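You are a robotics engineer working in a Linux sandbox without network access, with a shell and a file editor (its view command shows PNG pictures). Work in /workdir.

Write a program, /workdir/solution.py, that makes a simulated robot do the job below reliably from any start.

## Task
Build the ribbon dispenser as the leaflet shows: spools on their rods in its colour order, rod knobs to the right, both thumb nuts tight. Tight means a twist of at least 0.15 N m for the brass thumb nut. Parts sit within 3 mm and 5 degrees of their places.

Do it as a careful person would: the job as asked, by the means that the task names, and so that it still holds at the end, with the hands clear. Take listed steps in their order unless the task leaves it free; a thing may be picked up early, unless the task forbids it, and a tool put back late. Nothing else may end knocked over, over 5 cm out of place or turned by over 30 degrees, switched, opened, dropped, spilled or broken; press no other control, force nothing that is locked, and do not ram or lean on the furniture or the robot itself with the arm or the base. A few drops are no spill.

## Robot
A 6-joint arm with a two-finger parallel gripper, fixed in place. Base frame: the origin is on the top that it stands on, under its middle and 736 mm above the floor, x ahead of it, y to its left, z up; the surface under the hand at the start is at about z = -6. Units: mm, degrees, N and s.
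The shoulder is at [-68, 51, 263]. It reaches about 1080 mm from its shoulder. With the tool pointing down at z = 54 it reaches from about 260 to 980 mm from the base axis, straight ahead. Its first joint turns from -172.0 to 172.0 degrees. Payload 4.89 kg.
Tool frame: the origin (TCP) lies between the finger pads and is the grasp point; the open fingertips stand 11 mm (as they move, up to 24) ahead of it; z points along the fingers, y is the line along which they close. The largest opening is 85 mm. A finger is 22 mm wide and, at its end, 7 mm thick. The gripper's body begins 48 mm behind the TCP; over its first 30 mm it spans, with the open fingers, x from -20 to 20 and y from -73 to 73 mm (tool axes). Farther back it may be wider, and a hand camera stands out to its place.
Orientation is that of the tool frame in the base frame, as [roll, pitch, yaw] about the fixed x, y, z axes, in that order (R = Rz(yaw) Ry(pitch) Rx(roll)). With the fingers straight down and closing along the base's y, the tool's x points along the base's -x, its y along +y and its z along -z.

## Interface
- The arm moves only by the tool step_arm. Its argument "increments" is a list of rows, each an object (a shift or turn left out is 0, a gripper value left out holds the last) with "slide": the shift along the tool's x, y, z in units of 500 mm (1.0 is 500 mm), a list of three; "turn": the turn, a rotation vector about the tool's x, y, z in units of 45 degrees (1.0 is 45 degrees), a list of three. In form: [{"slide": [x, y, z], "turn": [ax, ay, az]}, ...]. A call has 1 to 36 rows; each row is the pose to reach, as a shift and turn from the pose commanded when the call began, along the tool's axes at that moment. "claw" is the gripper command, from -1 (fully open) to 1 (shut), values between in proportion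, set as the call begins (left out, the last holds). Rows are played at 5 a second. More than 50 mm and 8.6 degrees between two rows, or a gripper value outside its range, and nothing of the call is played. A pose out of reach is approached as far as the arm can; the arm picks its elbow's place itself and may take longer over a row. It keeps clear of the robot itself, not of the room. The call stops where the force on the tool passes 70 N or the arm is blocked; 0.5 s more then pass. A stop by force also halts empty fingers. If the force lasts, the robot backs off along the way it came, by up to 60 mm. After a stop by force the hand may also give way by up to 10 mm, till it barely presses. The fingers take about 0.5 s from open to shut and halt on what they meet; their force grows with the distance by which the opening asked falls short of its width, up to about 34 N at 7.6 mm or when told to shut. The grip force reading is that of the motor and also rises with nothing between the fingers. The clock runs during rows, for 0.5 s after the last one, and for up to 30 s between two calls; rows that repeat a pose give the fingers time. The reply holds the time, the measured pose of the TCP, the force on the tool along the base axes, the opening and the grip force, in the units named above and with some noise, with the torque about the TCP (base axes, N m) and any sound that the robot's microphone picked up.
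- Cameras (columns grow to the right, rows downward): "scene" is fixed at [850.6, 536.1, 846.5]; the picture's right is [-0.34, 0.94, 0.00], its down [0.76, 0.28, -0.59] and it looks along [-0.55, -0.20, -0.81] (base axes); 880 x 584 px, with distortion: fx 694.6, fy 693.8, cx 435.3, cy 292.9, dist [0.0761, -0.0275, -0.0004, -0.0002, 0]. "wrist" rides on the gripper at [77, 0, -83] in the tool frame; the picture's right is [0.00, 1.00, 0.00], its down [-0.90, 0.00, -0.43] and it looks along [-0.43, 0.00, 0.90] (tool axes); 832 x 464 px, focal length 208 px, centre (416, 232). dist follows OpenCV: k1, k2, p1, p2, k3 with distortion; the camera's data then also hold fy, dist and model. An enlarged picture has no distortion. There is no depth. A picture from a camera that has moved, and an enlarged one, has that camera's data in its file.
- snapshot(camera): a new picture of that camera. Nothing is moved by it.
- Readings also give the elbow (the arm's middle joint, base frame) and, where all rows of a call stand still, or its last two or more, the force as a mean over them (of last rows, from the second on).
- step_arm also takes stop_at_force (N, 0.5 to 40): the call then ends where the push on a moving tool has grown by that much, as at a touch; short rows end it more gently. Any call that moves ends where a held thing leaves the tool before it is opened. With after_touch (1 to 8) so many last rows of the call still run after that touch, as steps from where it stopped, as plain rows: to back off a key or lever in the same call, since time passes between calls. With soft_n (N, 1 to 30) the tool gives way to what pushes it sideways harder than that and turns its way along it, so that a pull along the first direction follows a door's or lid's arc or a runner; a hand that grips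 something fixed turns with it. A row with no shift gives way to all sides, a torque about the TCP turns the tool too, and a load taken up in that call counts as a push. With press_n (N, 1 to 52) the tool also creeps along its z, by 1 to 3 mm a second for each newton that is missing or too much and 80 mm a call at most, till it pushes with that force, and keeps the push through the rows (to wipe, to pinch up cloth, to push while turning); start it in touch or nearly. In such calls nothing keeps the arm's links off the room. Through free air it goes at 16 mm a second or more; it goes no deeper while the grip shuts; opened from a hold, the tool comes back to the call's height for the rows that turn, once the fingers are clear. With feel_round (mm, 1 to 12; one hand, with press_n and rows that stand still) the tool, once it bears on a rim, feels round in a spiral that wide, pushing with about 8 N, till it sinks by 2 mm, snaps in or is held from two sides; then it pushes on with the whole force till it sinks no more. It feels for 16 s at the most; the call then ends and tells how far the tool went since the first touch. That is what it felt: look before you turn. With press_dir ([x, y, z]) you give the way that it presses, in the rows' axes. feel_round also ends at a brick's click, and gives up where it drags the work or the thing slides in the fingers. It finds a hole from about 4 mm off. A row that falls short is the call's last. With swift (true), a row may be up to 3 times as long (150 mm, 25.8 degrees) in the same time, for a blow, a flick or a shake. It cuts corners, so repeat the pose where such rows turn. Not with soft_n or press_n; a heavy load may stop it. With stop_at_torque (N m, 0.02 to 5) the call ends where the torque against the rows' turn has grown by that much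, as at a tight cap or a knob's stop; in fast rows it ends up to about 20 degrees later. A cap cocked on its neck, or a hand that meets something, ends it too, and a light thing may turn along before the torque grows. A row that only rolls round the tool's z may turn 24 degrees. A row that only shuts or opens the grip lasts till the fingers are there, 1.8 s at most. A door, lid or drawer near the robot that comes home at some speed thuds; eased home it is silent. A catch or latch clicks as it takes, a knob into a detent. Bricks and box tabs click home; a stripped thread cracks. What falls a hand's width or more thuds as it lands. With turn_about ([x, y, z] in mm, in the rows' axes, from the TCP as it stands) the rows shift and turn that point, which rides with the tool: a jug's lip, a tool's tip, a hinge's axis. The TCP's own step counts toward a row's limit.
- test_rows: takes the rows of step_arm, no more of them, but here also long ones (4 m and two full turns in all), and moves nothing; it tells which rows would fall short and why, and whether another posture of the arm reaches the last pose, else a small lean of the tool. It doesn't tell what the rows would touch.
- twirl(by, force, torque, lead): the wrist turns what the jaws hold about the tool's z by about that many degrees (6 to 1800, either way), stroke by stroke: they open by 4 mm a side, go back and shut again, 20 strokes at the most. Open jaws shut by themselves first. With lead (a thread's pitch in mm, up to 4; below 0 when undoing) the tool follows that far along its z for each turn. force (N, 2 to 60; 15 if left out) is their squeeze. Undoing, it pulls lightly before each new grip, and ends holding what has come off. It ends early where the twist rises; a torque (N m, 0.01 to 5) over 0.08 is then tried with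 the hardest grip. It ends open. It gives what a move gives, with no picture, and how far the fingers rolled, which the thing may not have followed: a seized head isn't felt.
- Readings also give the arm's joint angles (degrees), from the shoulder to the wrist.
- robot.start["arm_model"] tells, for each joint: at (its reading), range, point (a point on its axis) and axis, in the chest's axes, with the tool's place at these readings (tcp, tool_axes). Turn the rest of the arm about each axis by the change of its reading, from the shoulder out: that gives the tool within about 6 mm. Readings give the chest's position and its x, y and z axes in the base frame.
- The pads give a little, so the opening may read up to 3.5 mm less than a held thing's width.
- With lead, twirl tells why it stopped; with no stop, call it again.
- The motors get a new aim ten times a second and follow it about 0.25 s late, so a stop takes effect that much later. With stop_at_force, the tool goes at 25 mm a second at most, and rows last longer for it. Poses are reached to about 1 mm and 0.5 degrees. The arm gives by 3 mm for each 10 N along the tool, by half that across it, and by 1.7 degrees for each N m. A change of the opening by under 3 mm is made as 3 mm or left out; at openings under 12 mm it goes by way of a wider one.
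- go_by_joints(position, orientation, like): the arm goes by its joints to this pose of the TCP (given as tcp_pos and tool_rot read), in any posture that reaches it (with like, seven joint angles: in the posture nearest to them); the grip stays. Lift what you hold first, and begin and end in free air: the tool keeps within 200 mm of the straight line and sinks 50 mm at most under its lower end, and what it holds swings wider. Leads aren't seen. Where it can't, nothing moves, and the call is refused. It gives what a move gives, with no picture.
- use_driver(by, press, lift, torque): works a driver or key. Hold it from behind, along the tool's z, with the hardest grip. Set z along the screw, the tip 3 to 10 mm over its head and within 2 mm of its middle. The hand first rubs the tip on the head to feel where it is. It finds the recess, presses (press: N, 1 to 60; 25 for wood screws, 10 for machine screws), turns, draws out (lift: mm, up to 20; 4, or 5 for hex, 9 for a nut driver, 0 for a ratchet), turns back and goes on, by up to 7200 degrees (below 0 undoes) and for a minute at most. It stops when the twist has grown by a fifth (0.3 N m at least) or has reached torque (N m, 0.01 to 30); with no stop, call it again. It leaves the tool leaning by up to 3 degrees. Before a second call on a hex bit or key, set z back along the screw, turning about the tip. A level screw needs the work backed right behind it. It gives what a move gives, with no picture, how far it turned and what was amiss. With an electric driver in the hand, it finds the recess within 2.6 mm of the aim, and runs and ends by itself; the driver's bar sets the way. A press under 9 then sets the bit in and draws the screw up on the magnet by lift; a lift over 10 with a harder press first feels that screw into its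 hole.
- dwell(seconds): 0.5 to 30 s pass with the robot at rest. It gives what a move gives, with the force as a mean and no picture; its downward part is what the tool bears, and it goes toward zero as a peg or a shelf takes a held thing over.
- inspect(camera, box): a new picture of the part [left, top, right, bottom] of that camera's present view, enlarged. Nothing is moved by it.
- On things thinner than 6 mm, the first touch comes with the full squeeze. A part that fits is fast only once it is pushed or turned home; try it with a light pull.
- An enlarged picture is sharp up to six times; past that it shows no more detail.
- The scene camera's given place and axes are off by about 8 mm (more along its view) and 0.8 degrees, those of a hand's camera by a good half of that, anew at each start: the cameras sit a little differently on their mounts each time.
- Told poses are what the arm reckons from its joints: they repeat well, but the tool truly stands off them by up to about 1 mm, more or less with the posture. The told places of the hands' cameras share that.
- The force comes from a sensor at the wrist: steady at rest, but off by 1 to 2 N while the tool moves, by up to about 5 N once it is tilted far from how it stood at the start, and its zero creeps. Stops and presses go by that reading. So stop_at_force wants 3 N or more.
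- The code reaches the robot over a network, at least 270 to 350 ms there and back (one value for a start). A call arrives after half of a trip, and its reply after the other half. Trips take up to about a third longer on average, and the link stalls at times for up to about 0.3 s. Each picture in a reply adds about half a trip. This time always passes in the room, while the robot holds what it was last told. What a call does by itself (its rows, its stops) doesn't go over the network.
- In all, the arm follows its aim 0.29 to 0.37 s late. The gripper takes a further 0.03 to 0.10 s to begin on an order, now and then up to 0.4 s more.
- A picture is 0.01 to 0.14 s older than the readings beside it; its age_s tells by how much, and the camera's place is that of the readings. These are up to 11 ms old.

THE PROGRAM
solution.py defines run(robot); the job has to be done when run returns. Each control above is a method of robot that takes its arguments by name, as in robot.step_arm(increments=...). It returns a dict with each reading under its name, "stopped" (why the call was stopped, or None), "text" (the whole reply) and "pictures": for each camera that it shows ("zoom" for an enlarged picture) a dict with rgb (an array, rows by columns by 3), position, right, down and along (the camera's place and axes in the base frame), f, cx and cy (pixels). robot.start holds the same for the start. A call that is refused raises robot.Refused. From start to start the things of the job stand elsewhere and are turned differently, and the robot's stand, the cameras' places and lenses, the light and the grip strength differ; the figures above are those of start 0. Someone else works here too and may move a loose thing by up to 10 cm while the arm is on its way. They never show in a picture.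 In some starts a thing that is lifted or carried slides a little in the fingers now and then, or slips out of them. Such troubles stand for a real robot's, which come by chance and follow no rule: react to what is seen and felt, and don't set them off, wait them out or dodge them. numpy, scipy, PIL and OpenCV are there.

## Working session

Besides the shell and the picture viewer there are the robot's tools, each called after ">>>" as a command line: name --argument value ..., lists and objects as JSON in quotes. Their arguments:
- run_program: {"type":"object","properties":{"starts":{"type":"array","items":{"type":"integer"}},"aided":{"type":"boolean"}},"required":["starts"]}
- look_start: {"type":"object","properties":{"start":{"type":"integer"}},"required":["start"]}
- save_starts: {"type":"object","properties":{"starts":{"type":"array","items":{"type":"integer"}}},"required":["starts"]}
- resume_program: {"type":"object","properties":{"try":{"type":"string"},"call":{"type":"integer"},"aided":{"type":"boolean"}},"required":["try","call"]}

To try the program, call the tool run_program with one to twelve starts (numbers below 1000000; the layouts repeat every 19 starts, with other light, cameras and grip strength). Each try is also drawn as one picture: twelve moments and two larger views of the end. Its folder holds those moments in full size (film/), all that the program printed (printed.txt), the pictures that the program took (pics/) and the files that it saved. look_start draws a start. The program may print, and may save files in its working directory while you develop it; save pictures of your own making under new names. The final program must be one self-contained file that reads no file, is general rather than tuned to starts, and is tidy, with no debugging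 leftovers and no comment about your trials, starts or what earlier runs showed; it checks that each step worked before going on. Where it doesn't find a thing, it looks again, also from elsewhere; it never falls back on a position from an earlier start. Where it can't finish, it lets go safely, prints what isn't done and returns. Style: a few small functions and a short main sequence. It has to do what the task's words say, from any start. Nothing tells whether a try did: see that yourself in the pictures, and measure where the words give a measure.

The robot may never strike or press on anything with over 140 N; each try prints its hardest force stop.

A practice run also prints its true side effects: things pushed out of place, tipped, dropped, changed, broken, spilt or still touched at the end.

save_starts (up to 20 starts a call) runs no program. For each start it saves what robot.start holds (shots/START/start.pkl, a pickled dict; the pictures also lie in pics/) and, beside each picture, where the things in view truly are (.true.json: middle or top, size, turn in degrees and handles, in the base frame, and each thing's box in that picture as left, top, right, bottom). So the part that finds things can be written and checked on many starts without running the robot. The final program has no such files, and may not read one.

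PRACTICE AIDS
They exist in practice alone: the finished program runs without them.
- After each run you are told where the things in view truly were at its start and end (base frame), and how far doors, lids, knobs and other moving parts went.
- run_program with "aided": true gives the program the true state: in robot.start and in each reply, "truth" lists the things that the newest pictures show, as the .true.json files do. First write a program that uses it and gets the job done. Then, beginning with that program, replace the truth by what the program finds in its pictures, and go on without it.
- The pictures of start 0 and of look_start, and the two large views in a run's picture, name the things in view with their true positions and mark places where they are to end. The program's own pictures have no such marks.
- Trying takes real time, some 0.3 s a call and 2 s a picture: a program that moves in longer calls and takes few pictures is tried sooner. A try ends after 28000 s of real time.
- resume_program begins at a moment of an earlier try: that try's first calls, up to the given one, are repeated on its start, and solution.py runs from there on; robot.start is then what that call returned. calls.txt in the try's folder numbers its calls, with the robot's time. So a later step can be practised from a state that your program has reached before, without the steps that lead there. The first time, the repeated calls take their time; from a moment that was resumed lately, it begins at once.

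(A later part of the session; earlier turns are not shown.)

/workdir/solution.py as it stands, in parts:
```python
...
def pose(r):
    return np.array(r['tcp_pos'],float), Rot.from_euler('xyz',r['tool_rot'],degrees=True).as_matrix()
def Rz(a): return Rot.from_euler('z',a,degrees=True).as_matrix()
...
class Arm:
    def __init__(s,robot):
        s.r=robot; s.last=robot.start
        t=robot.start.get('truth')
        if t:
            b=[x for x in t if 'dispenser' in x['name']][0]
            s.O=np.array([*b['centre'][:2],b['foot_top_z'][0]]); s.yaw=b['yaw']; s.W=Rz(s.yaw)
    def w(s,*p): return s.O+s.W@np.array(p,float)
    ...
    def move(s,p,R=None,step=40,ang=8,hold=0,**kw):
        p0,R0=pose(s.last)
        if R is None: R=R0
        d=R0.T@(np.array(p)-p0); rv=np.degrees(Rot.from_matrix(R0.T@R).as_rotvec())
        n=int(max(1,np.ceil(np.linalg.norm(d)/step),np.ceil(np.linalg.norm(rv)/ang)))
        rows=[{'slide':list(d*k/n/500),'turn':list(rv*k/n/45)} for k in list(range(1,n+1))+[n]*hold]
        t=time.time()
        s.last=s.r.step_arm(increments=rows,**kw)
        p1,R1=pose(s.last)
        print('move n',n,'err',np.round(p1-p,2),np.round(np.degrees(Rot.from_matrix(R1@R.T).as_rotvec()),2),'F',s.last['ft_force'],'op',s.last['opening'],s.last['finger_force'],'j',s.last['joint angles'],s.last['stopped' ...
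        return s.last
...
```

View /tmp/a.png

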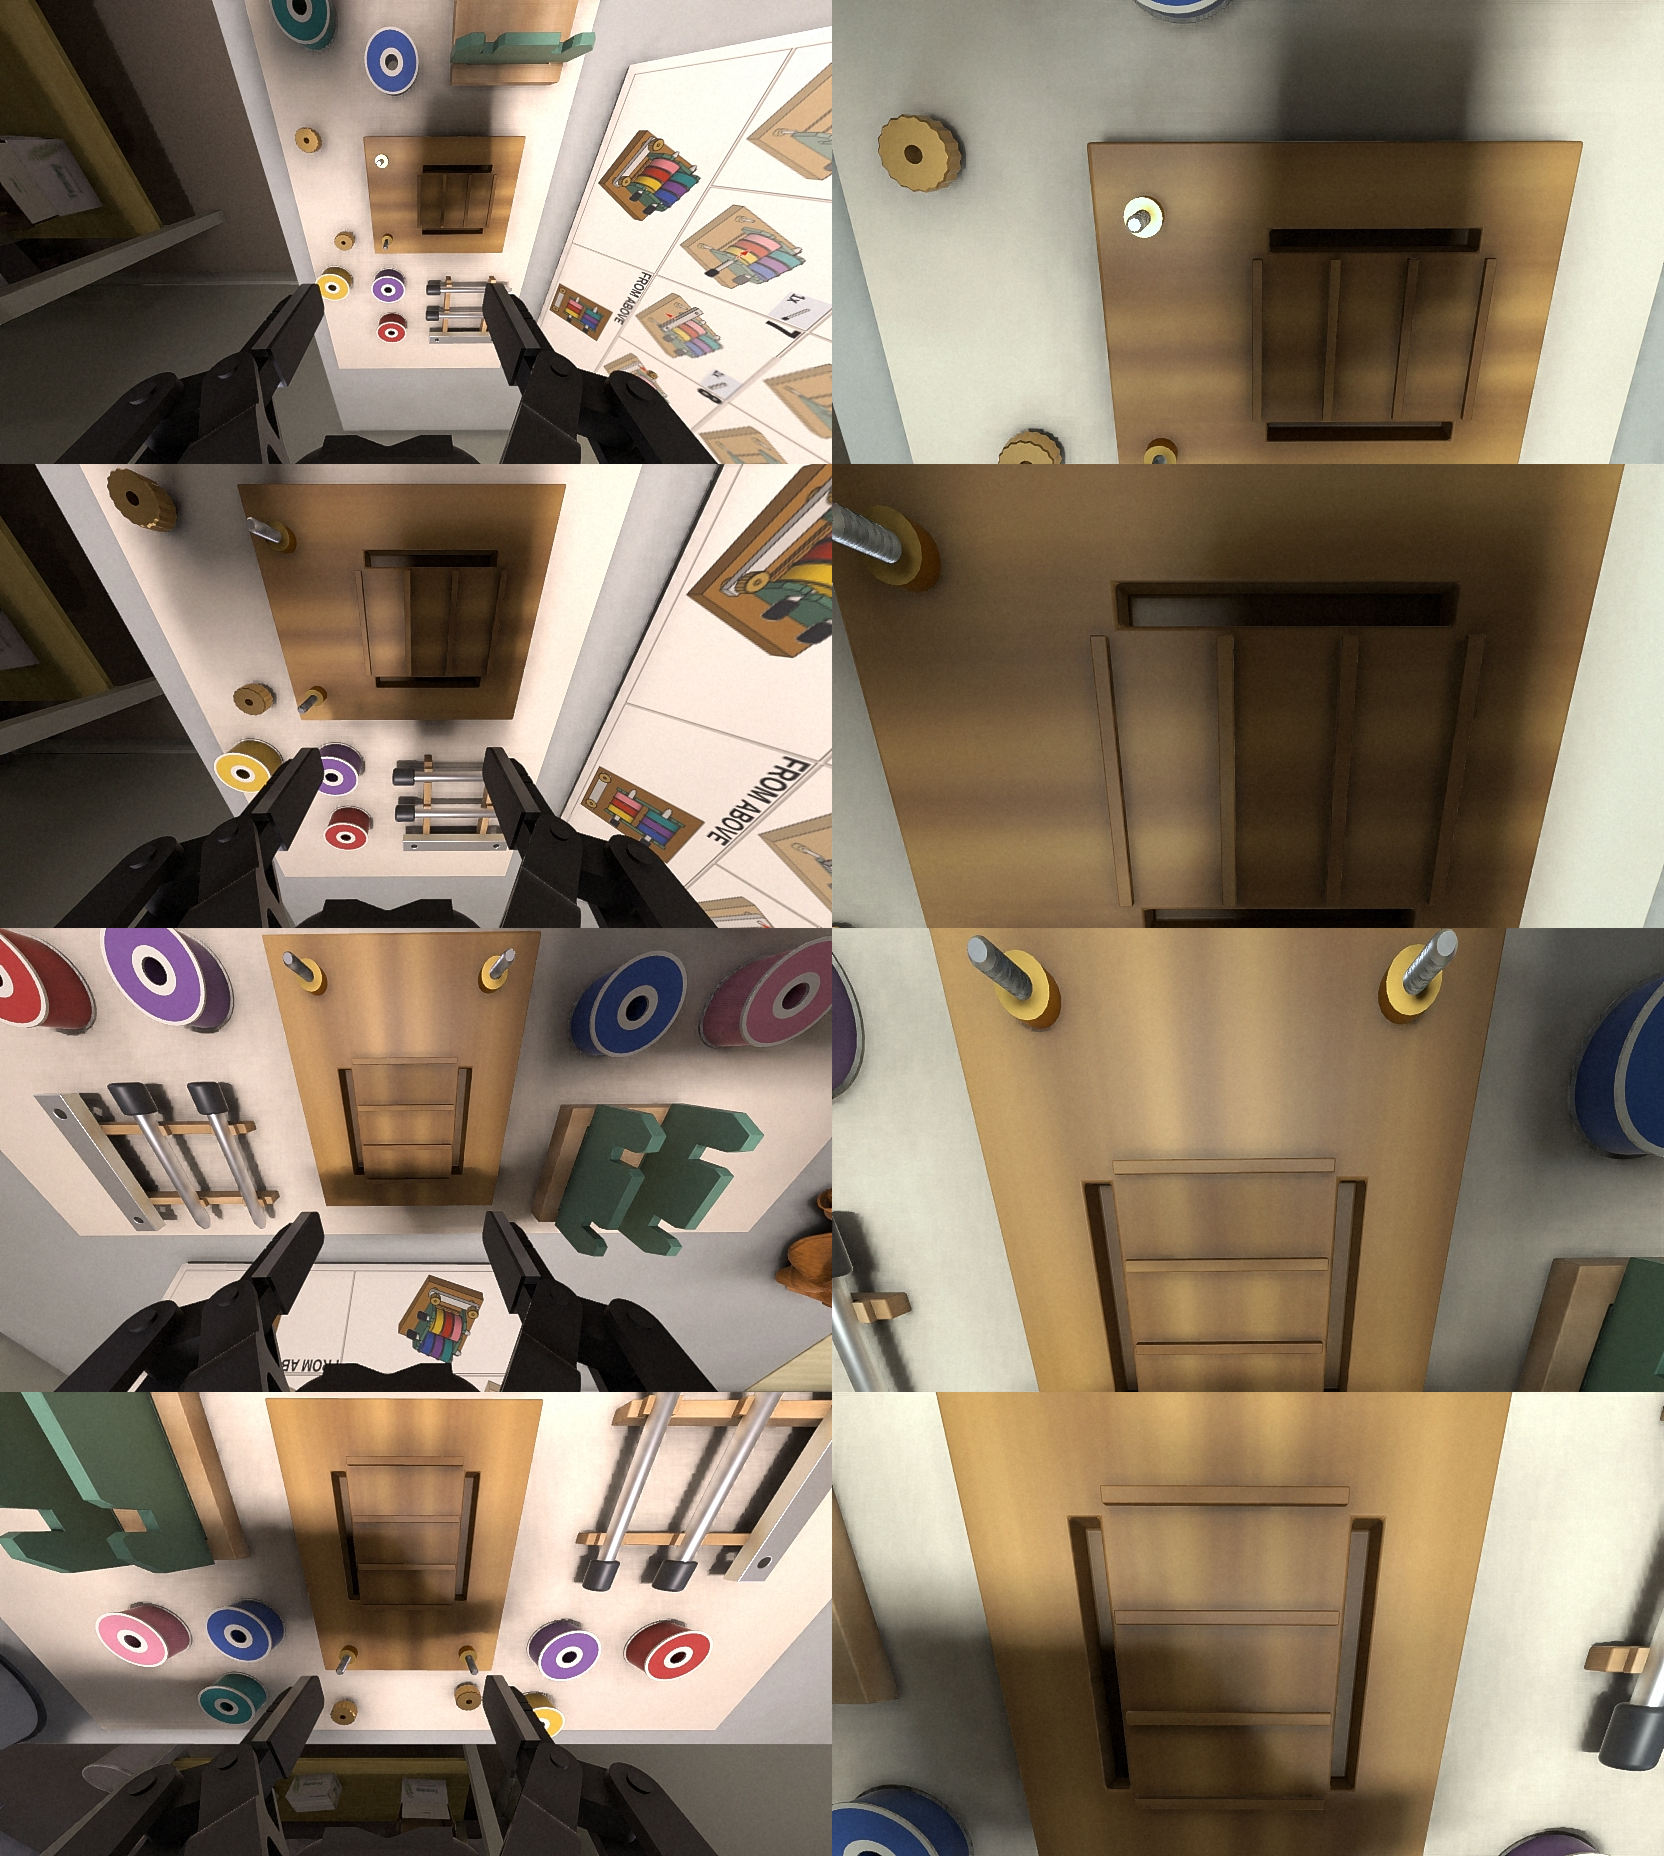

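View /tmp/b.png

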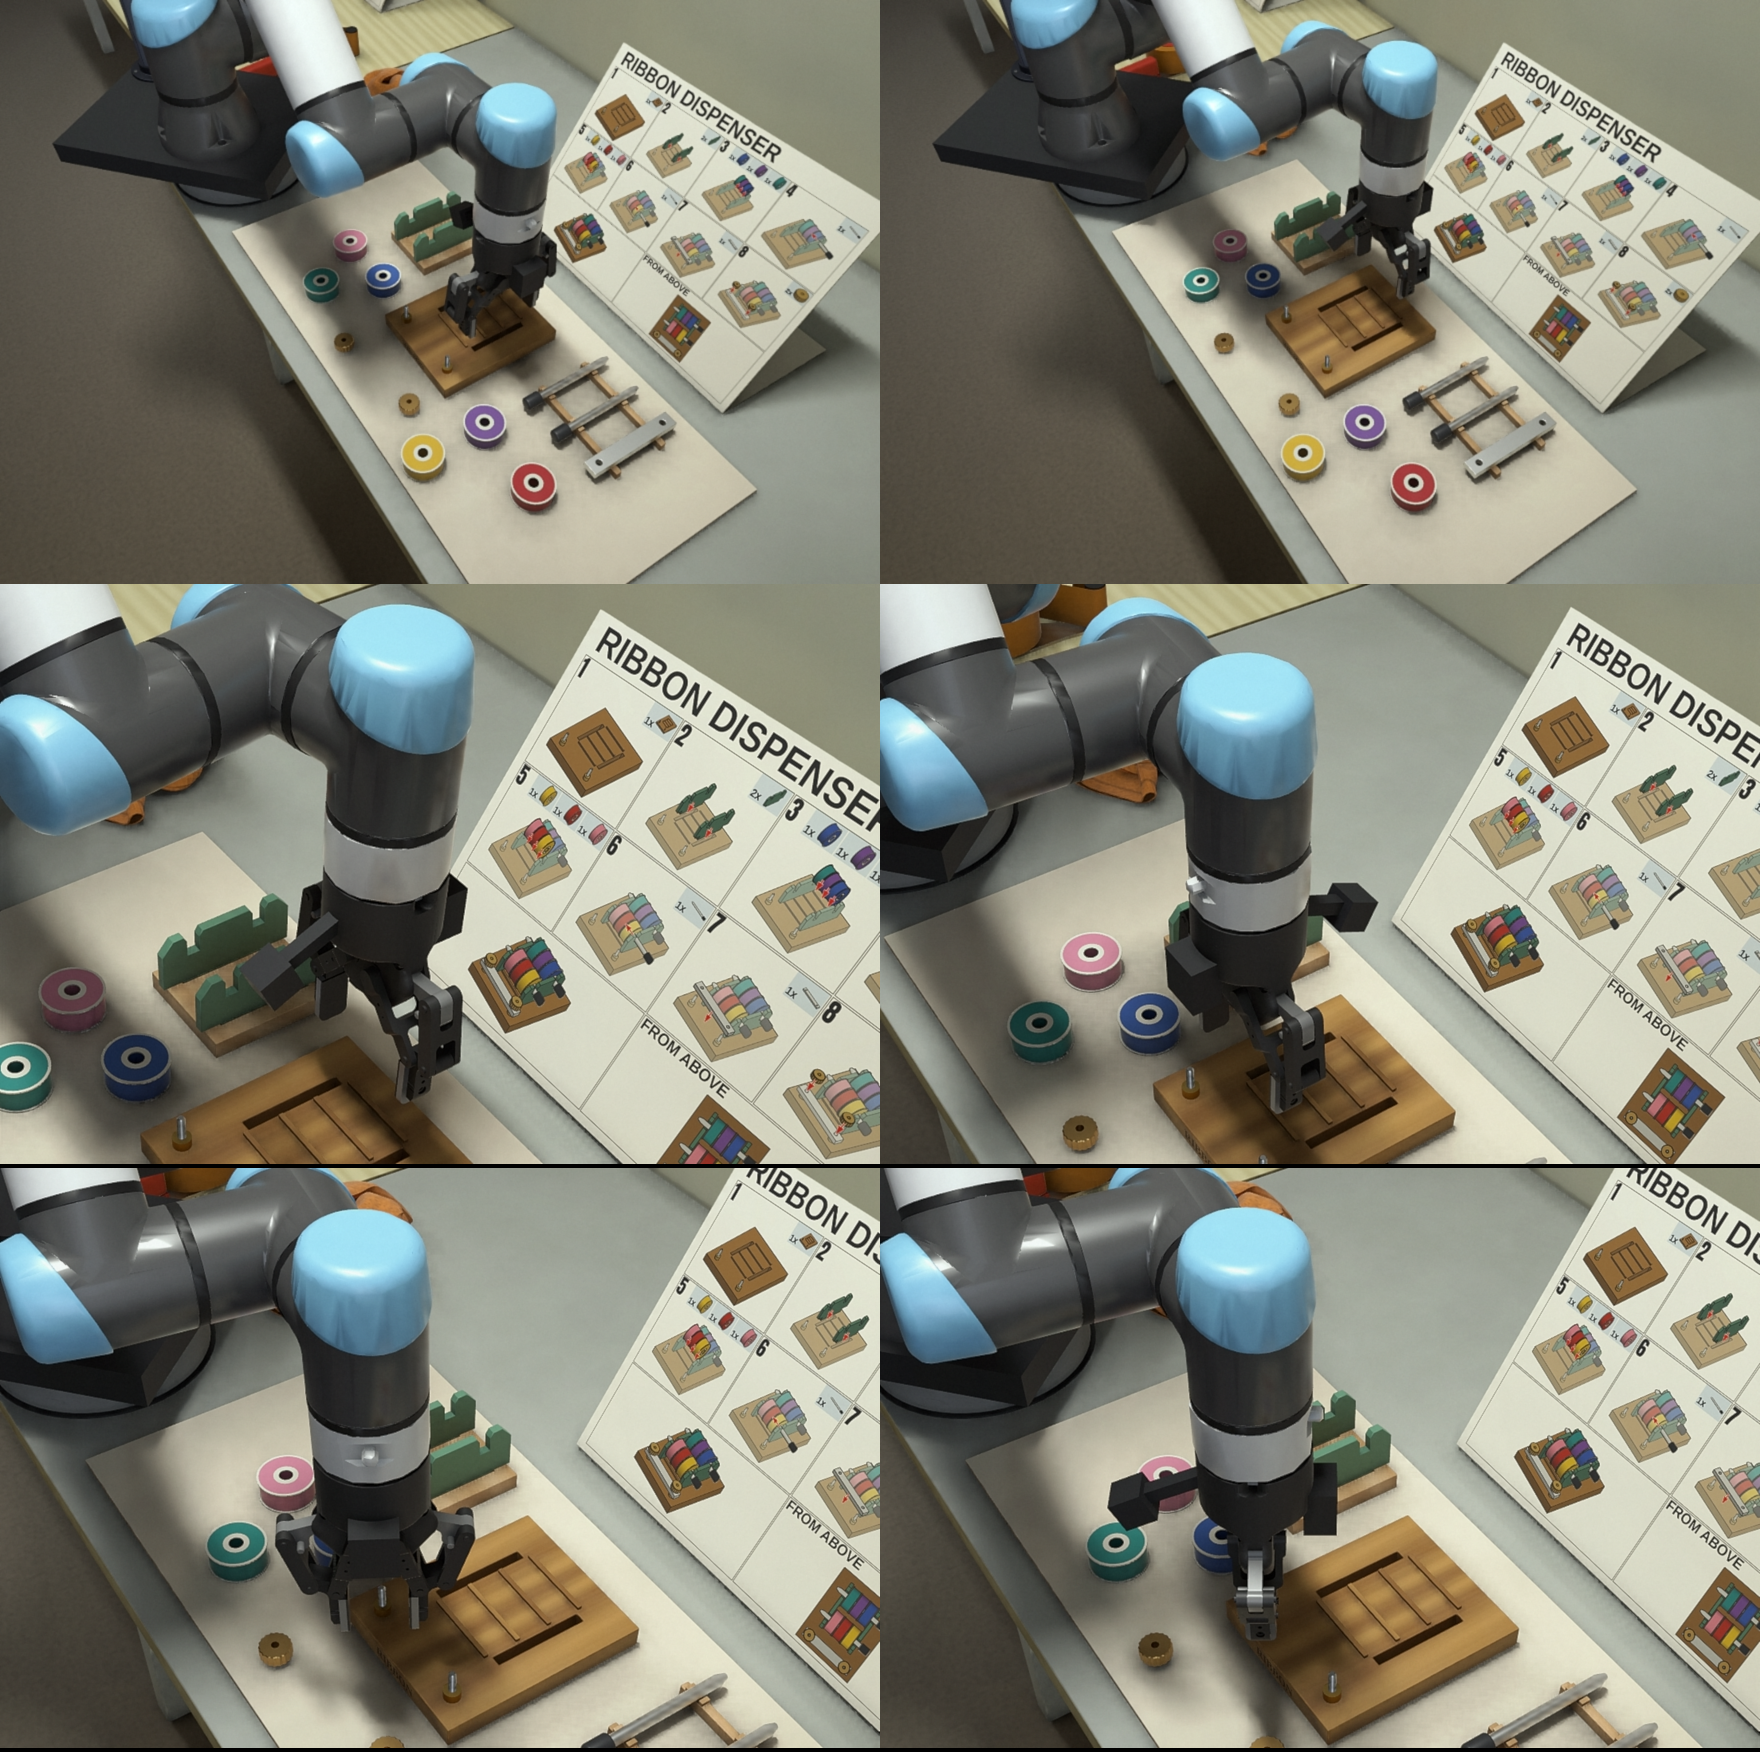

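View /tmp/c.png

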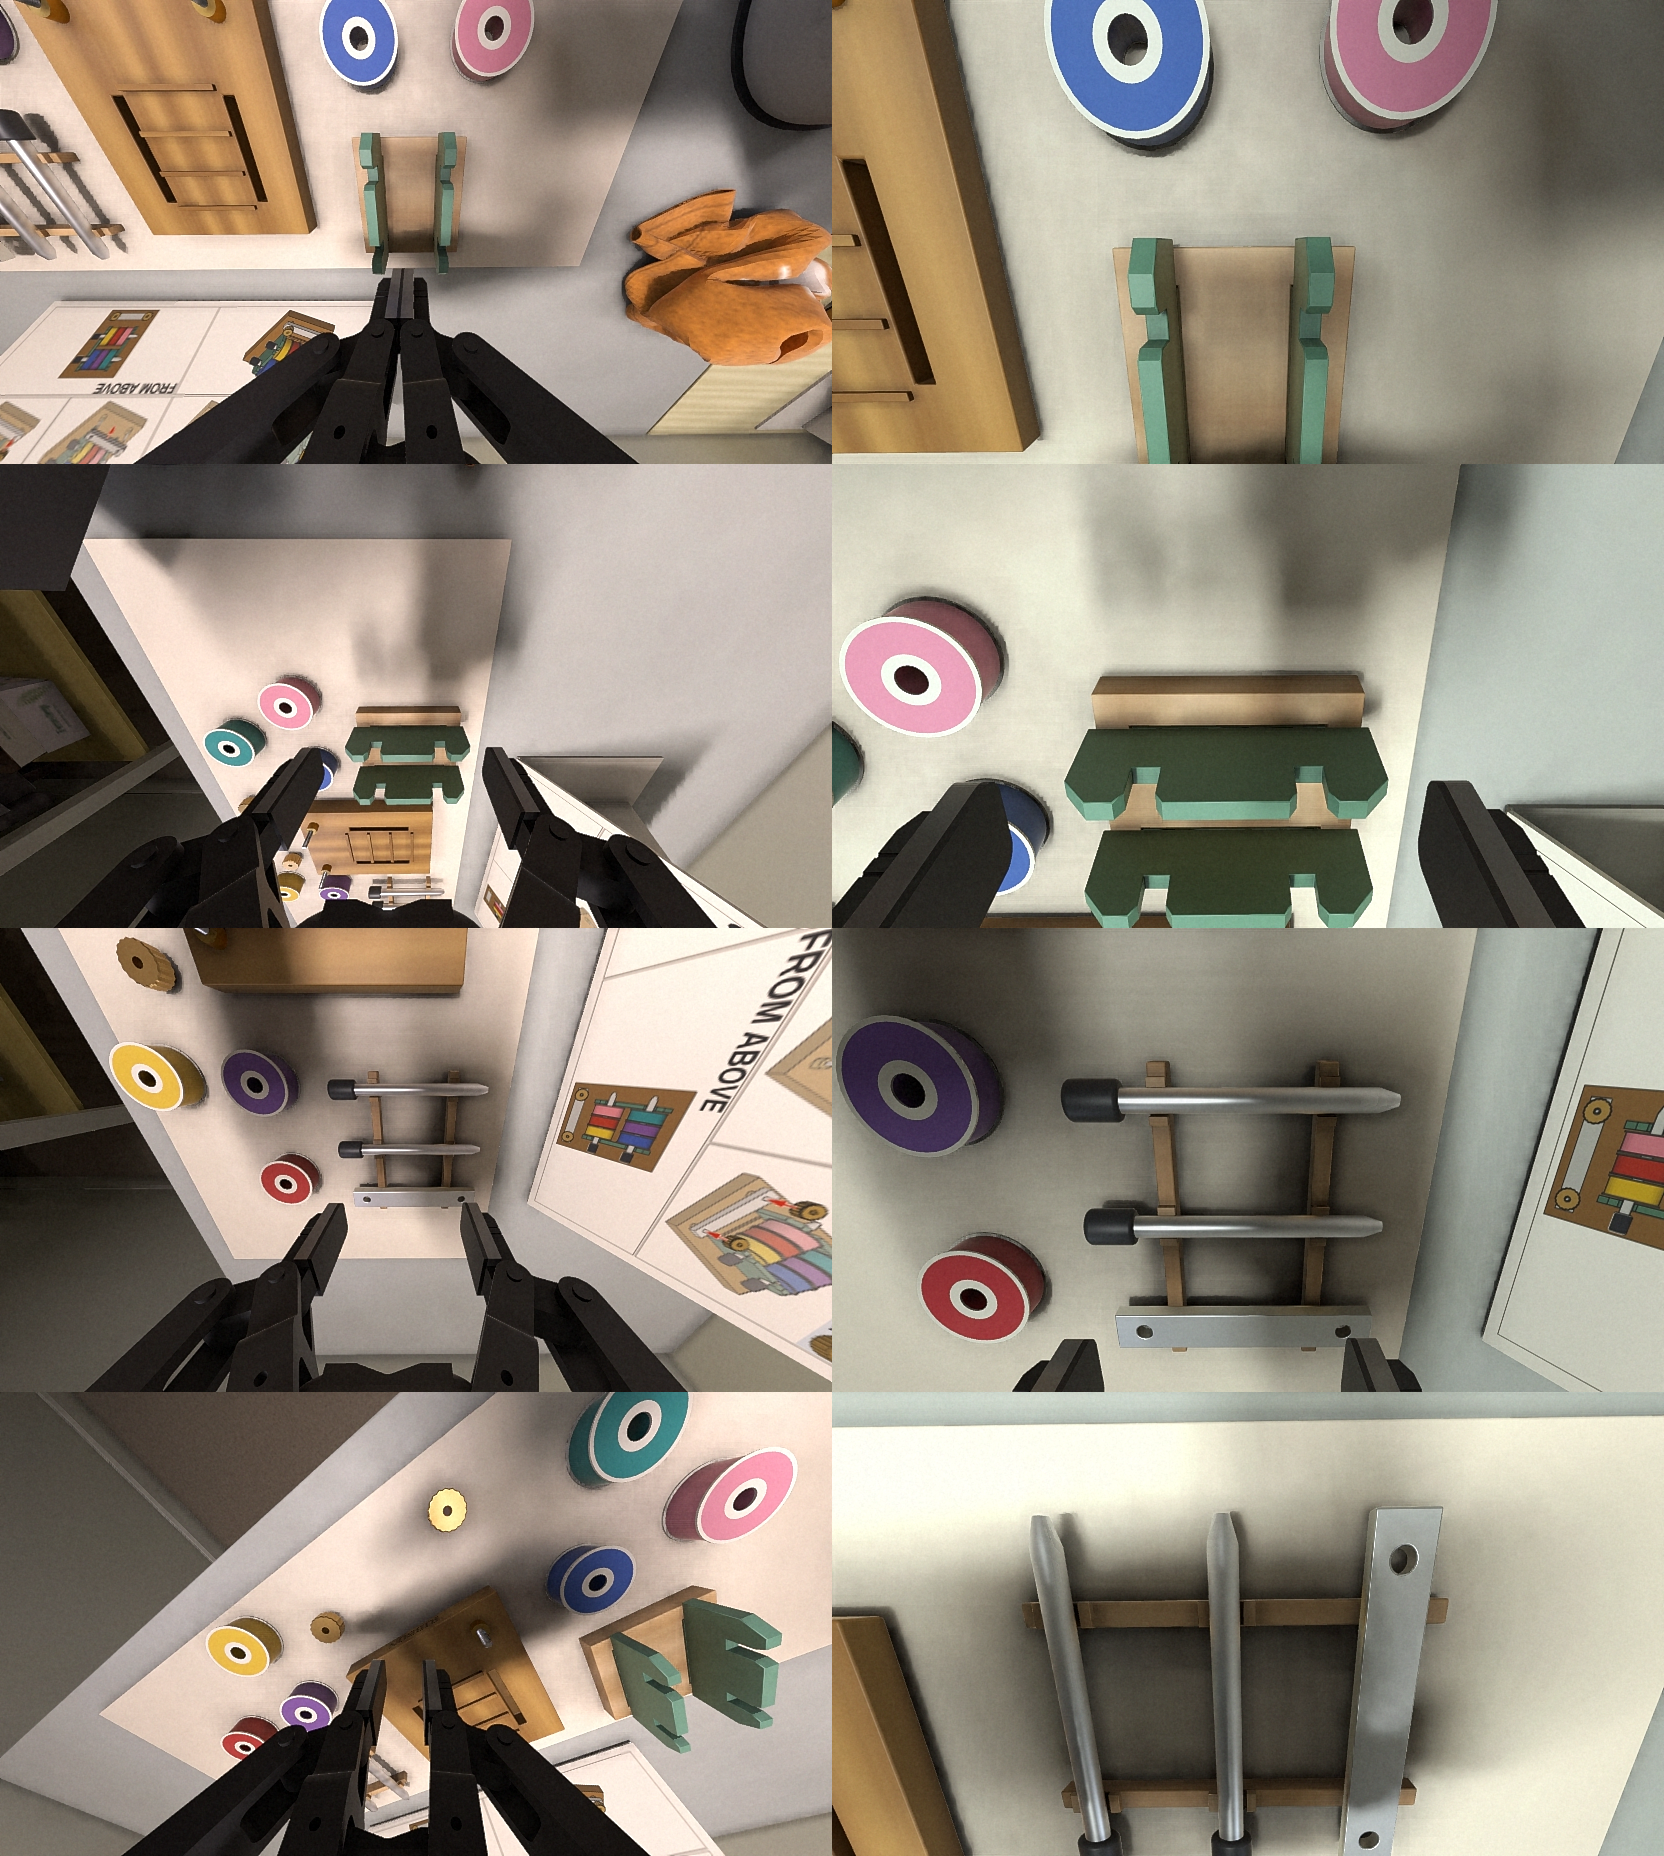

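```bash
cd /workdir; cat > tools/vis0.py <<'E'
import numpy as np, cv2, pickle
from scipy.spatial.transform import Rotation as Rot
from scipy.optimize import least_squares
def Rz(a): return Rot.from_euler('z',a,degrees=True).as_matrix()
def cam(v,cal):
    R=np.column_stack([v['right'],v['down'],v['along']]); 
    u,_,vt=np.linalg.svd(R); R=u@vt
    return v['position']+R@cal[:3], R@Rot.from_rotvec(np.radians(cal[3:6])).as_matrix()
def proj(v,P,cal):
    c,R=cam(v,cal); q=(P-c)@R
    f=v['f']*(1+(cal[6]/100 if len(cal)>6 else 0))
    return np.stack([v['cx']+f*q[...,0]/q[...,2],v['cy']+f*q[...,1]/q[...,2]],-1)-0.5
def circle(c,r,n=40):
    a=np.linspace(0,2*np.pi,n,endpoint=False)
    return np.c_[c[0]+r*np.cos(a),c[1]+r*np.sin(a),0*a+c[2],-np.sin(a),np.cos(a),0*a]
def line(a,b,n=20):
    a=np.array(a,float);b=np.array(b,float); t=(np.arange(n)+.5)/n
    return np.c_[a+np.outer(t,b-a),np.tile((b-a)/np.linalg.norm(b-a),(n,1))]
def place(m,p,R): return np.c_[m[:,:3]@R.T+p,m[:,3:]@R.T]
def search(v,m,cal,mm):
    if 'img' not in v: v['img']=cv2.GaussianBlur(np.log(v['rgb'].astype(np.float32)+15),(0,0),0.8)
    u=proj(v,m[:,:3],cal); t=proj(v,m[:,:3]+0.1*m[:,3:],cal)-u; t/=np.linalg.norm(t,axis=1)[:,None]; n=np.c_[-t[:,1],t[:,0]]
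    c,R=cam(v,cal); dep=(m[:,:3]-c)@R[:,2]; sc=v['f']/np.abs(dep)
    s=np.linspace(-1,1,41)[None]*np.maximum(mm*sc,2)[:,None]
    g=(u[:,None]+s[...,None]*n[:,None]).astype(np.float32)
    def at(g): g=g.astype(np.float32); return cv2.remap(v['img'],g[...,0],g[...,1],cv2.INTER_CUBIC,borderMode=cv2.BORDER_REPLICATE)
    d=np.linalg.norm(at(g+n[:,None]*.7)-at(g-n[:,None]*.7),axis=2)
    k=d.argmax(1); i=np.arange(len(m)); h,w=v['rgb'].shape[:2]
    ok=(dep>20)&(u[:,0]>5)&(u[:,0]<w-5)&(u[:,1]>5)&(u[:,1]<h-5)&(k>0)&(k<40)&(d[i,k]>0.08)
    return g[i,k],n,ok,sc
def fit(model,x0,views,steps,verbose=True):
    x=np.array(x0,float)
    for mm in steps:
        cal,m=model(x); S=[search(v,m,cal,mm) for v in views]
        def res(x):
            cal,m=model(x)
            return np.concatenate([(((proj(v,m[:,:3],cal)-g)*n).sum(1)/sc)[ok] for v,(g,n,ok,sc) in zip(views,S)])
        r=least_squares(res,x,loss='cauchy',f_scale=mm/6); x=r.x
        if verbose: print(mm,len(r.fun),np.median(np.abs(r.fun)))
    return x
def ortho(v,cal,O,ex,ey,xr,yr,s):
    X,Y=np.meshgrid(np.arange(xr[0],xr[1],1/s),np.arange(yr[1],yr[0],-1/s))
    u=proj(v,O+X[...,None]*ex+Y[...,None]*ey,cal).astype(np.float32)
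    im=cv2.remap(v['rgb'],u[...,0],u[...,1],cv2.INTER_CUBIC)
    ov=im.copy()
    for x in range(int(np.ceil(xr[0]/10))*10,xr[1],10):
        cv2.line(ov,(int((x-xr[0])*s),0),(int((x-xr[0])*s),9999),(0,255,255),1); cv2.putText(im,str(x),(int((x-xr[0])*s)+2,12),0,0.4,(255,0,0))
    for y in range(int(np.ceil(yr[0]/10))*10,yr[1],10):
        cv2.line(ov,(0,int((yr[1]-y)*s)),(9999,int((yr[1]-y)*s)),(0,255,255),1); cv2.putText(im,str(y),(2,int((yr[1]-y)*s)-2),0,0.4,(255,0,0))
    return cv2.addWeighted(im,0.75,ov,0.25,0)
E
cat > /tmp/c1.py <<'E'
import sys; sys.path.insert(0,'/workdir/tools')
from vis0 import *
from PIL import Image
L=pickle.load(open('/workdir/runs/003_start1/log.pkl','rb'))
V=[v for v in L if v['rgb'].shape[0]==464]
for i,v in enumerate(L):
    p,R=v['pose']
    if v['rgb'].shape[0]==464: print(i,np.round(R.T@(v['position']-p),2),np.round(R.T@v['along'],4),v['f'],v['cx'],v['cy'])
sp=np.array([[160,258],[482,594],[479,462],[249,246],[419,523],[217,328]],float)
def model(x):
    cal=x[:6]; 
    c=[(-75,-90,0),(75,-90,0),(75,90,0),(-75,90,0)]
    base=np.vstack([line(c[i],c[(i+1)%4],40) for i in range(4)])
    ms=[place(base,x[6:9],Rz(x[9]))]
    return cal,np.vstack(ms)
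x=fit(model,[0]*6+[269,469,22,48],[L[i] for i in (0,1,3,6,7,10,11)],[12,8,4,2,1,1]); print(x.round(2))
def model2(y):
    cal,b=model(y); ms=[b]
    for k in range(6):
        for r in y[11:13]: ms.append(circle([*y[13+2*k:15+2*k],y[10]],r))
    return cal,np.vstack(ms)
y=fit(model2,[*x,26,11.5,23.5,*sp.ravel()],V,[2,1,1,.7]); print(y.round(2))
np.save('/tmp/y.npy',y)
cal=y[:6]; W=Rz(y[9]); O=y[6:9]
Image.fromarray(ortho(L[11],cal,O,W[:,0],W[:,1],(-80,80),(-40,95),8)).save('/tmp/a.png')
E
python3 /tmp/c1.py
```

```text
0 [ 77.09  -0.92 -83.13] [-4.316e-01 -2.000e-04  9.021e-01] 207.7 416.0 232.0
1 [ 77.09  -0.92 -83.13] [-4.315e-01 -2.000e-04  9.022e-01] 634.1 416.0 433.5
3 [ 77.23  -0.8  -83.2 ] [-4.337e-01  5.000e-04  9.010e-01] 207.7 416.0 232.0
4 [ 77.17  -0.88 -83.3 ] [-4.340e-01  5.000e-04  9.009e-01] 535.5 416.0 494.9
6 [ 77.1   -0.42 -83.36] [-0.4297 -0.0016  0.903 ] 207.7 416.0 232.0
7 [ 77.1   -0.42 -83.36] [-0.4297 -0.0018  0.903 ] 438.1 416.0 447.1
10 [ 77.31  -0.72 -83.23] [-4.312e-01  6.000e-04  9.022e-01] 207.7 416.0 232.0
11 [ 77.31  -0.72 -83.33] [-4.313e-01  8.000e-04  9.022e-01] 438.1 416.0 447.1
13 [ 77.04  -0.15 -83.2 ] [-0.4319 -0.0022  0.902 ] 207.7 416.0 232.0
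15 [ 77.    -0.42 -83.56] [-0.4293 -0.0025  0.9031] 207.7 416.0 232.0
17 [ 77.17  -0.86 -82.77] [-4.321e-01  4.000e-04  9.018e-01] 207.7 416.0 232.0
18 [ 77.32  -0.99 -82.67] [-4.322e-01  6.000e-04  9.017e-01] 438.1 416.0 447.1
19 [ 76.95  -0.34 -82.94] [-4.305e-01 -6.000e-04  9.026e-01] 207.7 416.0 232.0
20 [ 76.81  -0.35 -82.94] [-4.305e-01 -5.000e-04  9.026e-01] 535.5 416.0 185.6
21 [ 77.52  -0.49 -83.07] [-0.4344 -0.0014  0.9006] 207.7 416.0 232.0
22 [ 77.58  -0.41 -83.07] [-0.4349 -0.0014  0.9004] 438.1 416.0 320.6
23 [ 76.93  -0.39 -83.67] [-4.306e-01  2.000e-04  9.026e-01] 207.7 416.0 232.0
24 [ 77.01  -0.46 -83.67] [-4.307e-01  6.000e-04  9.025e-01] 438.1 416.0 404.9
12 698 0.2338432442397671
8 842 0.09481411882495362
4 837 0.1722401717032474
2 836 0.11055530181684298
1 835 0.1163484151283567
1 829 0.11184429390619122
[ 7.610e+00 -4.403e+01  9.265e+01  2.400e-01  1.600e-01 -1.400e-01
  2.698e+02  4.693e+02 -6.745e+01  4.828e+01]
2 2209 0.2428287161896807
1 2088 0.20465035678587584
1 2087 0.20541924825561012
0.7 2067 0.19835853848057544
[ 7.4100e+00 -3.1320e+01  6.6960e+01  3.7000e-01  1.1000e-01  1.1000e-01
  2.6983e+02  4.6921e+02 -3.8770e+01  4.8100e+01  5.4290e+01  1.1160e+01
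  2.3530e+01  1.5940e+02  2.5727e+02  4.8323e+02  5.9398e+02  4.7766e+02
  4.6006e+02  2.4768e+02  2.4679e+02  4.1896e+02  5.2247e+02  2.1663e+02
  3.2828e+02]
```

View /tmp/a.png

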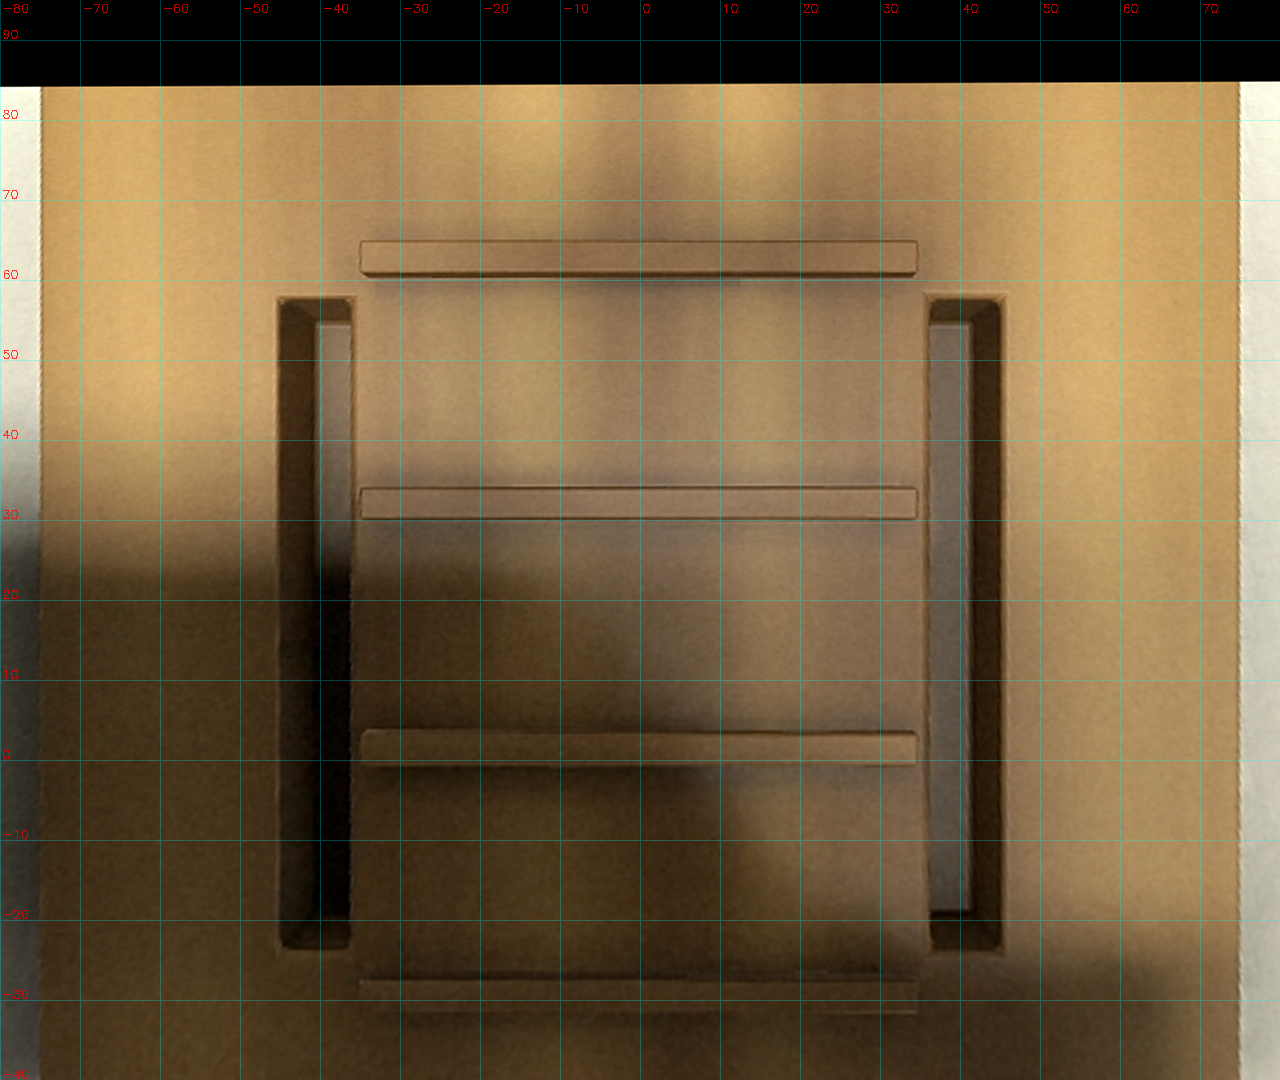

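```bash
cd /workdir; cat > /tmp/c1.py <<'E'
import sys; sys.path.insert(0,'/workdir/tools')
from vis0 import *
from PIL import Image
L=pickle.load(open('/workdir/runs/003_start1/log.pkl','rb'))
V=[v for v in L if v['rgb'].shape[0]==464]
sp=np.array([[160,258],[482,594],[479,462],[249,246],[419,523],[217,328]],float)
def model(x):
    cal=x[:6]; 
    c=[(-75,-90,0),(75,-90,0),(75,90,0),(-75,90,0)]
    base=np.vstack([line(c[i],c[(i+1)%4],40) for i in range(4)])
    ms=[place(base,[*x[6:8],20],Rz(x[9]))]
    return cal,np.vstack(ms)
x=fit(model,[0]*6+[269,469,20,48],[L[i] for i in (0,1,3,6,7,10,11)],[12,8,4,2,1,1]); print(x.round(2))
def model2(y):
    cal,b=model(y); ms=[b]
    for k in range(6):
        for r in y[11:13]: ms.append(circle([*y[13+2*k:15+2*k],y[10]],r))
    return cal,np.vstack(ms)
y=fit(model2,[*x,26,11.5,23.5,*sp.ravel()],V,[2,1,1,.7]); np.set_printoptions(suppress=True); print(y.round(2))
y[8]=20
np.save('/tmp/y.npy',y)
cal=y[:6]; W=Rz(y[9]); O=y[6:9]
# per-view residual pose
for i in (0,1,3,6,7,10,11,13,15,17):
    def m3(d):
        c,m=model2(y); return c,place(m,d,np.eye(3))
    print(i,fit(m3,[0,0,0],[L[i]],[1,.7],False).round(2))
O0=O-[0,0,16]
ims=[ortho(L[20],cal,O0+W@[-204,60,0],W[:,1],W[:,2],(-65,65),(0,70),7),
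 ortho(L[22],cal,O0+W@[144,50,17],W[:,1],-W[:,0],(-70,70),(-15,15),7),
 ortho(L[24],cal,O0+W@[255,55,21],W[:,1],-W[:,0],(-70,70),(-15,15),7),
 ortho(L[7],cal,O0+W@[0,0,24],W[:,0],W[:,1],(-70,70),(-85,-50),7),
 ortho(L[7],cal,O0+W@[0,0,50],W[:,0],W[:,1],(-70,70),(-85,-50),7),
 ortho(L[18],cal,np.array([*y[23:25],y[10]]),W[:,0],W[:,1],(-30,110),(-10,30),7)]
w=max(i.shape[1] for i in ims)
Image.fromarray(np.vstack([np.pad(i,((0,5),(0,w-i.shape[1]),(0,0))) for i in ims])).save('/tmp/a.png')
E
python3 /tmp/c1.py
```

```text
12 685 0.23265030033127343
8 843 0.1293345945198594
4 832 0.1733091126874563
2 833 0.11089838060868593
1 834 0.13230539800496427
1 834 0.12422256752342208
[ 6.9000e+00 -6.6800e+00  1.3560e+01  2.0000e-01  2.5000e-01  5.0000e-02
  2.6971e+02  4.6912e+02  1.8000e+01  4.8170e+01]
2 3392 0.4051821122898393
1 3633 0.2763233009483816
1 4746 0.3277576048874787
0.7 4731 0.32699483729696327
[ 7.17000000e+00 -6.10000000e+00  1.38500000e+01  3.80000000e-01
  1.50000000e-01  1.60000000e-01  2.69760000e+02  4.69130000e+02
 -8.22617245e+11  4.80600000e+01  2.15600000e+01  1.08300000e+01
  2.36200000e+01  1.60150000e+02  2.58140000e+02  4.82480000e+02
  5.93920000e+02  4.79500000e+02  4.62230000e+02  2.49170000e+02
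  2.45930000e+02  4.19150000e+02  5.23140000e+02  2.16910000e+02
  3.28280000e+02]
0 [ 0.06 -0.22 -0.71]
1 [ 0.05 -0.17 -0.21]
3 [-0.03  0.04 -0.28]
6 [-0.18 -0.13 -0.45]
7 [-0.58  0.37 -0.01]
10 [ 0.07  0.29 -0.53]
11 [-0.43  0.39 -0.06]
13 [0.03 0.39 0.07]
15 [-0.13 -0.01 -0.37]
17 [ 0.2   0.12 -0.  ]
```

View /tmp/a.png

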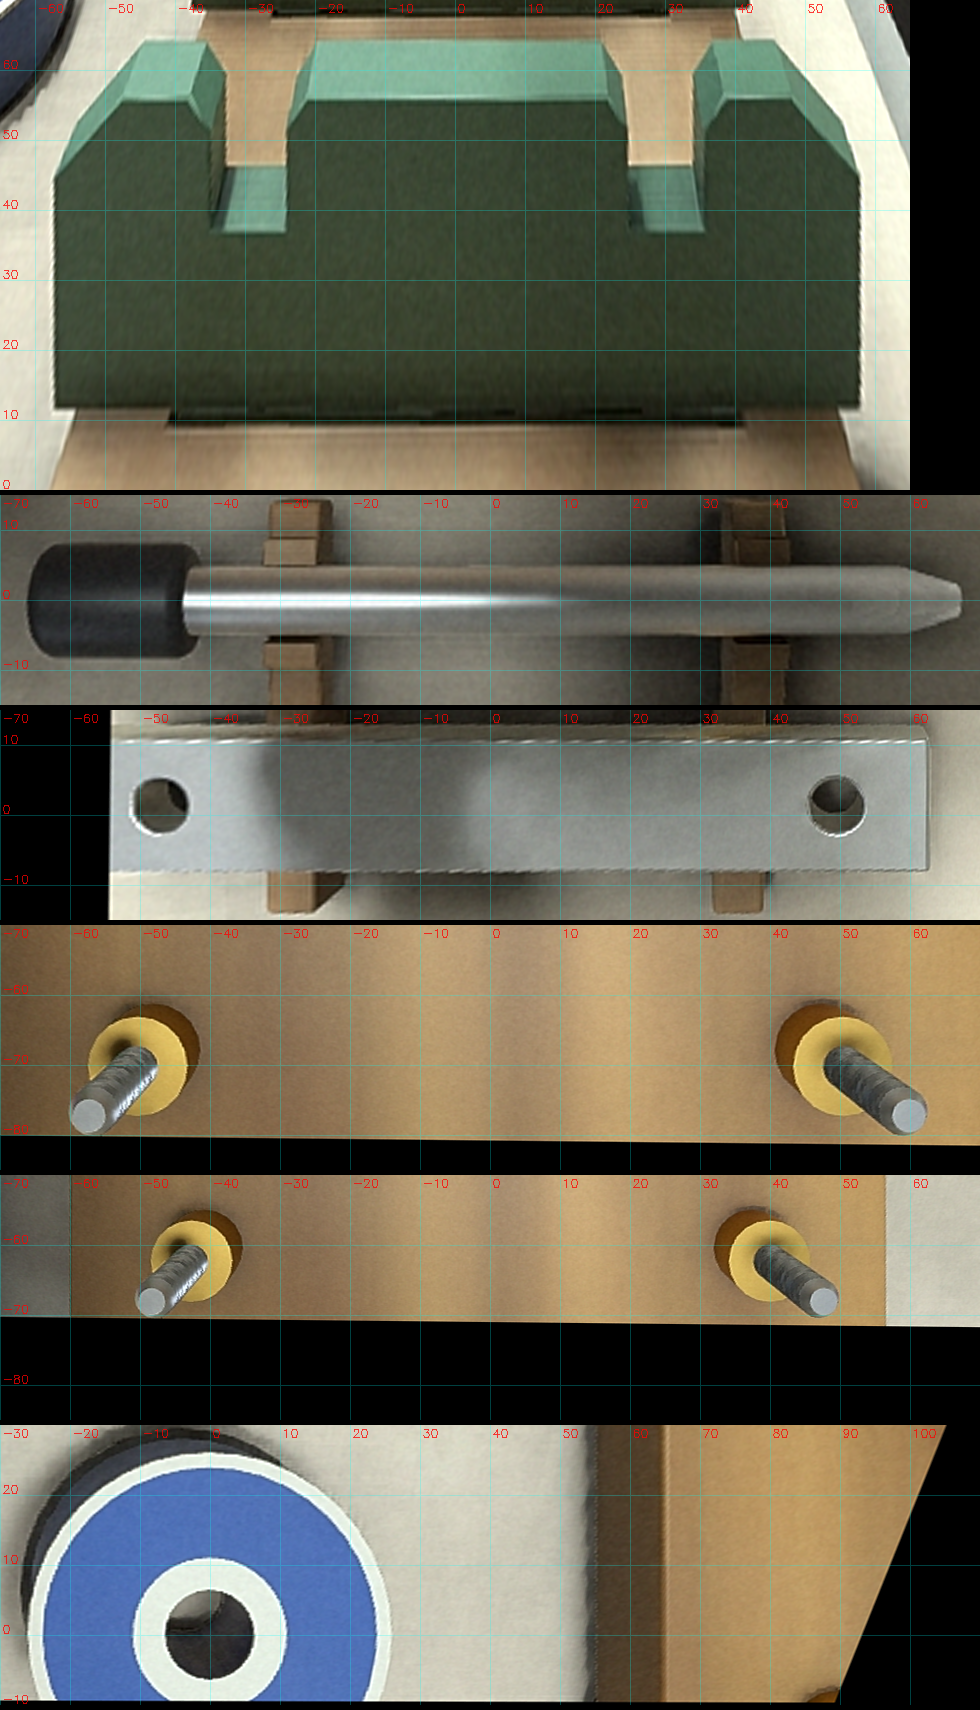

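```bash
cd /workdir; cat > tools/explib.py <<'E'
import numpy as np, time, pickle
from scipy.spatial.transform import Rotation as Rot
np.set_printoptions(suppress=True,precision=2)
def pose(r):
    return np.array(r['tcp_pos'],float), Rot.from_euler('xyz',r['tool_rot'],degrees=True).as_matrix()
def Rz(a): return Rot.from_euler('z',a,degrees=True).as_matrix()
def Ry(a): return Rot.from_euler('y',a,degrees=True).as_matrix()
DOWN=np.diag([1.,-1,-1])
class Arm:
    def __init__(s,robot):
        s.r=robot; s.last=robot.start; s.p,s.R=pose(s.last); s.log=[]
        s.O=np.array([269.7,469.1,4]); s.W=Rz(48.15)
    def w(s,*p): return s.O+s.W@np.array(p,float)
    def ori(s,head,lean=0): return s.W@Rz(head)@DOWN@Ry(lean)
    def rep(s,tag=''):
        p1,R1=pose(s.last); r=s.last
        extra=[l for l in r['text'].split('\n') if l.split(':')[0] not in ('time','tcp_pos','tool_rot','ft_force','ft_torque','opening','finger_force','joint angles','elbow','chest position','chest axes',"joints allow a turn about the tool's z of")]
        print(tag,'at',s.W.T@(p1-s.O),'err',s.W.T@(p1-s.p),s.W.T@np.degrees(Rot.from_matrix(R1@s.R.T).as_rotvec()),'F',s.W.T@r['ft_force'],'T',s.W.T@r['ft_torque'],'op',r['opening'],r['finger_force'],r['stopped'],'t',r['time'],extra)
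    def move(s,p=None,R=None,step=40,ang=8,hold=0,op=None,tag='',**kw):
        p0,R0=s.p,s.R
        if p is None: p=p0
        if R is None: R=R0
        if op is not None: kw['claw']=1-2*op/85
        d=R0.T@(np.array(p)-p0); rv=np.degrees(Rot.from_matrix(R0.T@R).as_rotvec())
        n=int(max(1,np.ceil(np.linalg.norm(d)/step),np.ceil(np.linalg.norm(rv)/ang)))
        rows=[{'slide':list(d*k/n/500),'turn':list(rv*k/n/45)} for k in list(range(1,n+1))+[n]*hold]
        s.last=s.r.step_arm(increments=rows,**kw)
        s.p,s.R=np.array(p),R
        s.rep(tag+f' n{n}+{hold}')
        if s.last['stopped'] or 'press_n' in kw or 'soft_n' in kw: s.p,s.R=pose(s.last)
        return s.last
    def shot(s,box=None,cam='wrist'):
        r=s.r.snapshot(camera=cam) if box is None else s.r.inspect(camera=cam,box=box)
        p=dict(list(r['pictures'].values())[0]); p['pose']=pose(s.last); p['truth']=r.get('truth'); s.log.append(p)
        print('shot',len(s.log)-1); return r
    def truth(s,name,cam='scene',box=None):
        r=s.shot(box,cam)
        for x in r.get('truth') or []:
            if name in x['name']: print('   TRUE',x['name'],s.W.T@(x['centre']-s.O),x['yaw'],x['tilt'],np.array(x['foot_top_z'])-s.O[2])
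    def save(s): pickle.dump(s.log,open('log.pkl','wb'))
E
cat tools/explib.py > solution.py; cat >> solution.py <<'E'
def run(robot):
    a=Arm(robot)
    a.move(a.w(60,0,140),a.ori(180))
    for i in range(4): a.move(tag='hold')
    a.shot(); a.shot([216,40,616,263]);a.shot([0,0,832,464])
    for d in (0.3,0.6,0.9,1.2,0.9,0.6,0.3,0): a.move(a.w(60+d,d,140),tag='small')
    a.move(a.w(0,50,140),a.ori(270),hold=2); a.move(tag='hold'); a.shot(); a.shot([216,30,616,253])
    a.move(a.w(0,0,140),a.ori(180,25),hold=2); a.move(tag='hold');a.shot(); a.shot([216,30,616,253])
    a.move(a.w(0,0,140),a.ori(180,-25),hold=4); a.move(tag='hold');a.shot(); a.shot([216,30,616,253])
    a.move(a.w(0,-50,140),a.ori(90),hold=4);a.move(tag='hold'); a.shot(); a.shot([216,30,616,253])
    a.move(a.w(0,-130,100),a.ori(180),op=52)
    for op in (52,0,20,85):
        a.move(a.w(-10,-130,34),a.ori(180),op=op,hold=4); a.shot([280,200,552,352])
        a.move(a.w(-10,-130,5),step=1,stop_at_force=4,tag=f'touch{op}')
        a.move(tag='hold',hold=3)
        a.move(a.p+[0,0,1],tag='up1',hold=3)
        a.move(a.p+[0,0,1],tag='up1',hold=3)
        a.move(a.w(-10,-130,34),hold=3)
    a.move(a.w(0,-100,120),a.ori(237,0),op=52)
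    a.move(a.w(0,-100,120),a.ori(237,0)@Rot.from_euler('x',40,degrees=True).as_matrix(),op=52,hold=2); a.shot(cam='scene'); a.shot([250,110,550,350],'scene')
    a.move(a.w(0,-100,120),a.ori(237,0)@Rot.from_euler('x',-40,degrees=True).as_matrix(),op=52,hold=2); a.shot(cam='scene'); a.shot([250,110,550,350],'scene')
    a.save()
E
```

```text
(no output)
```

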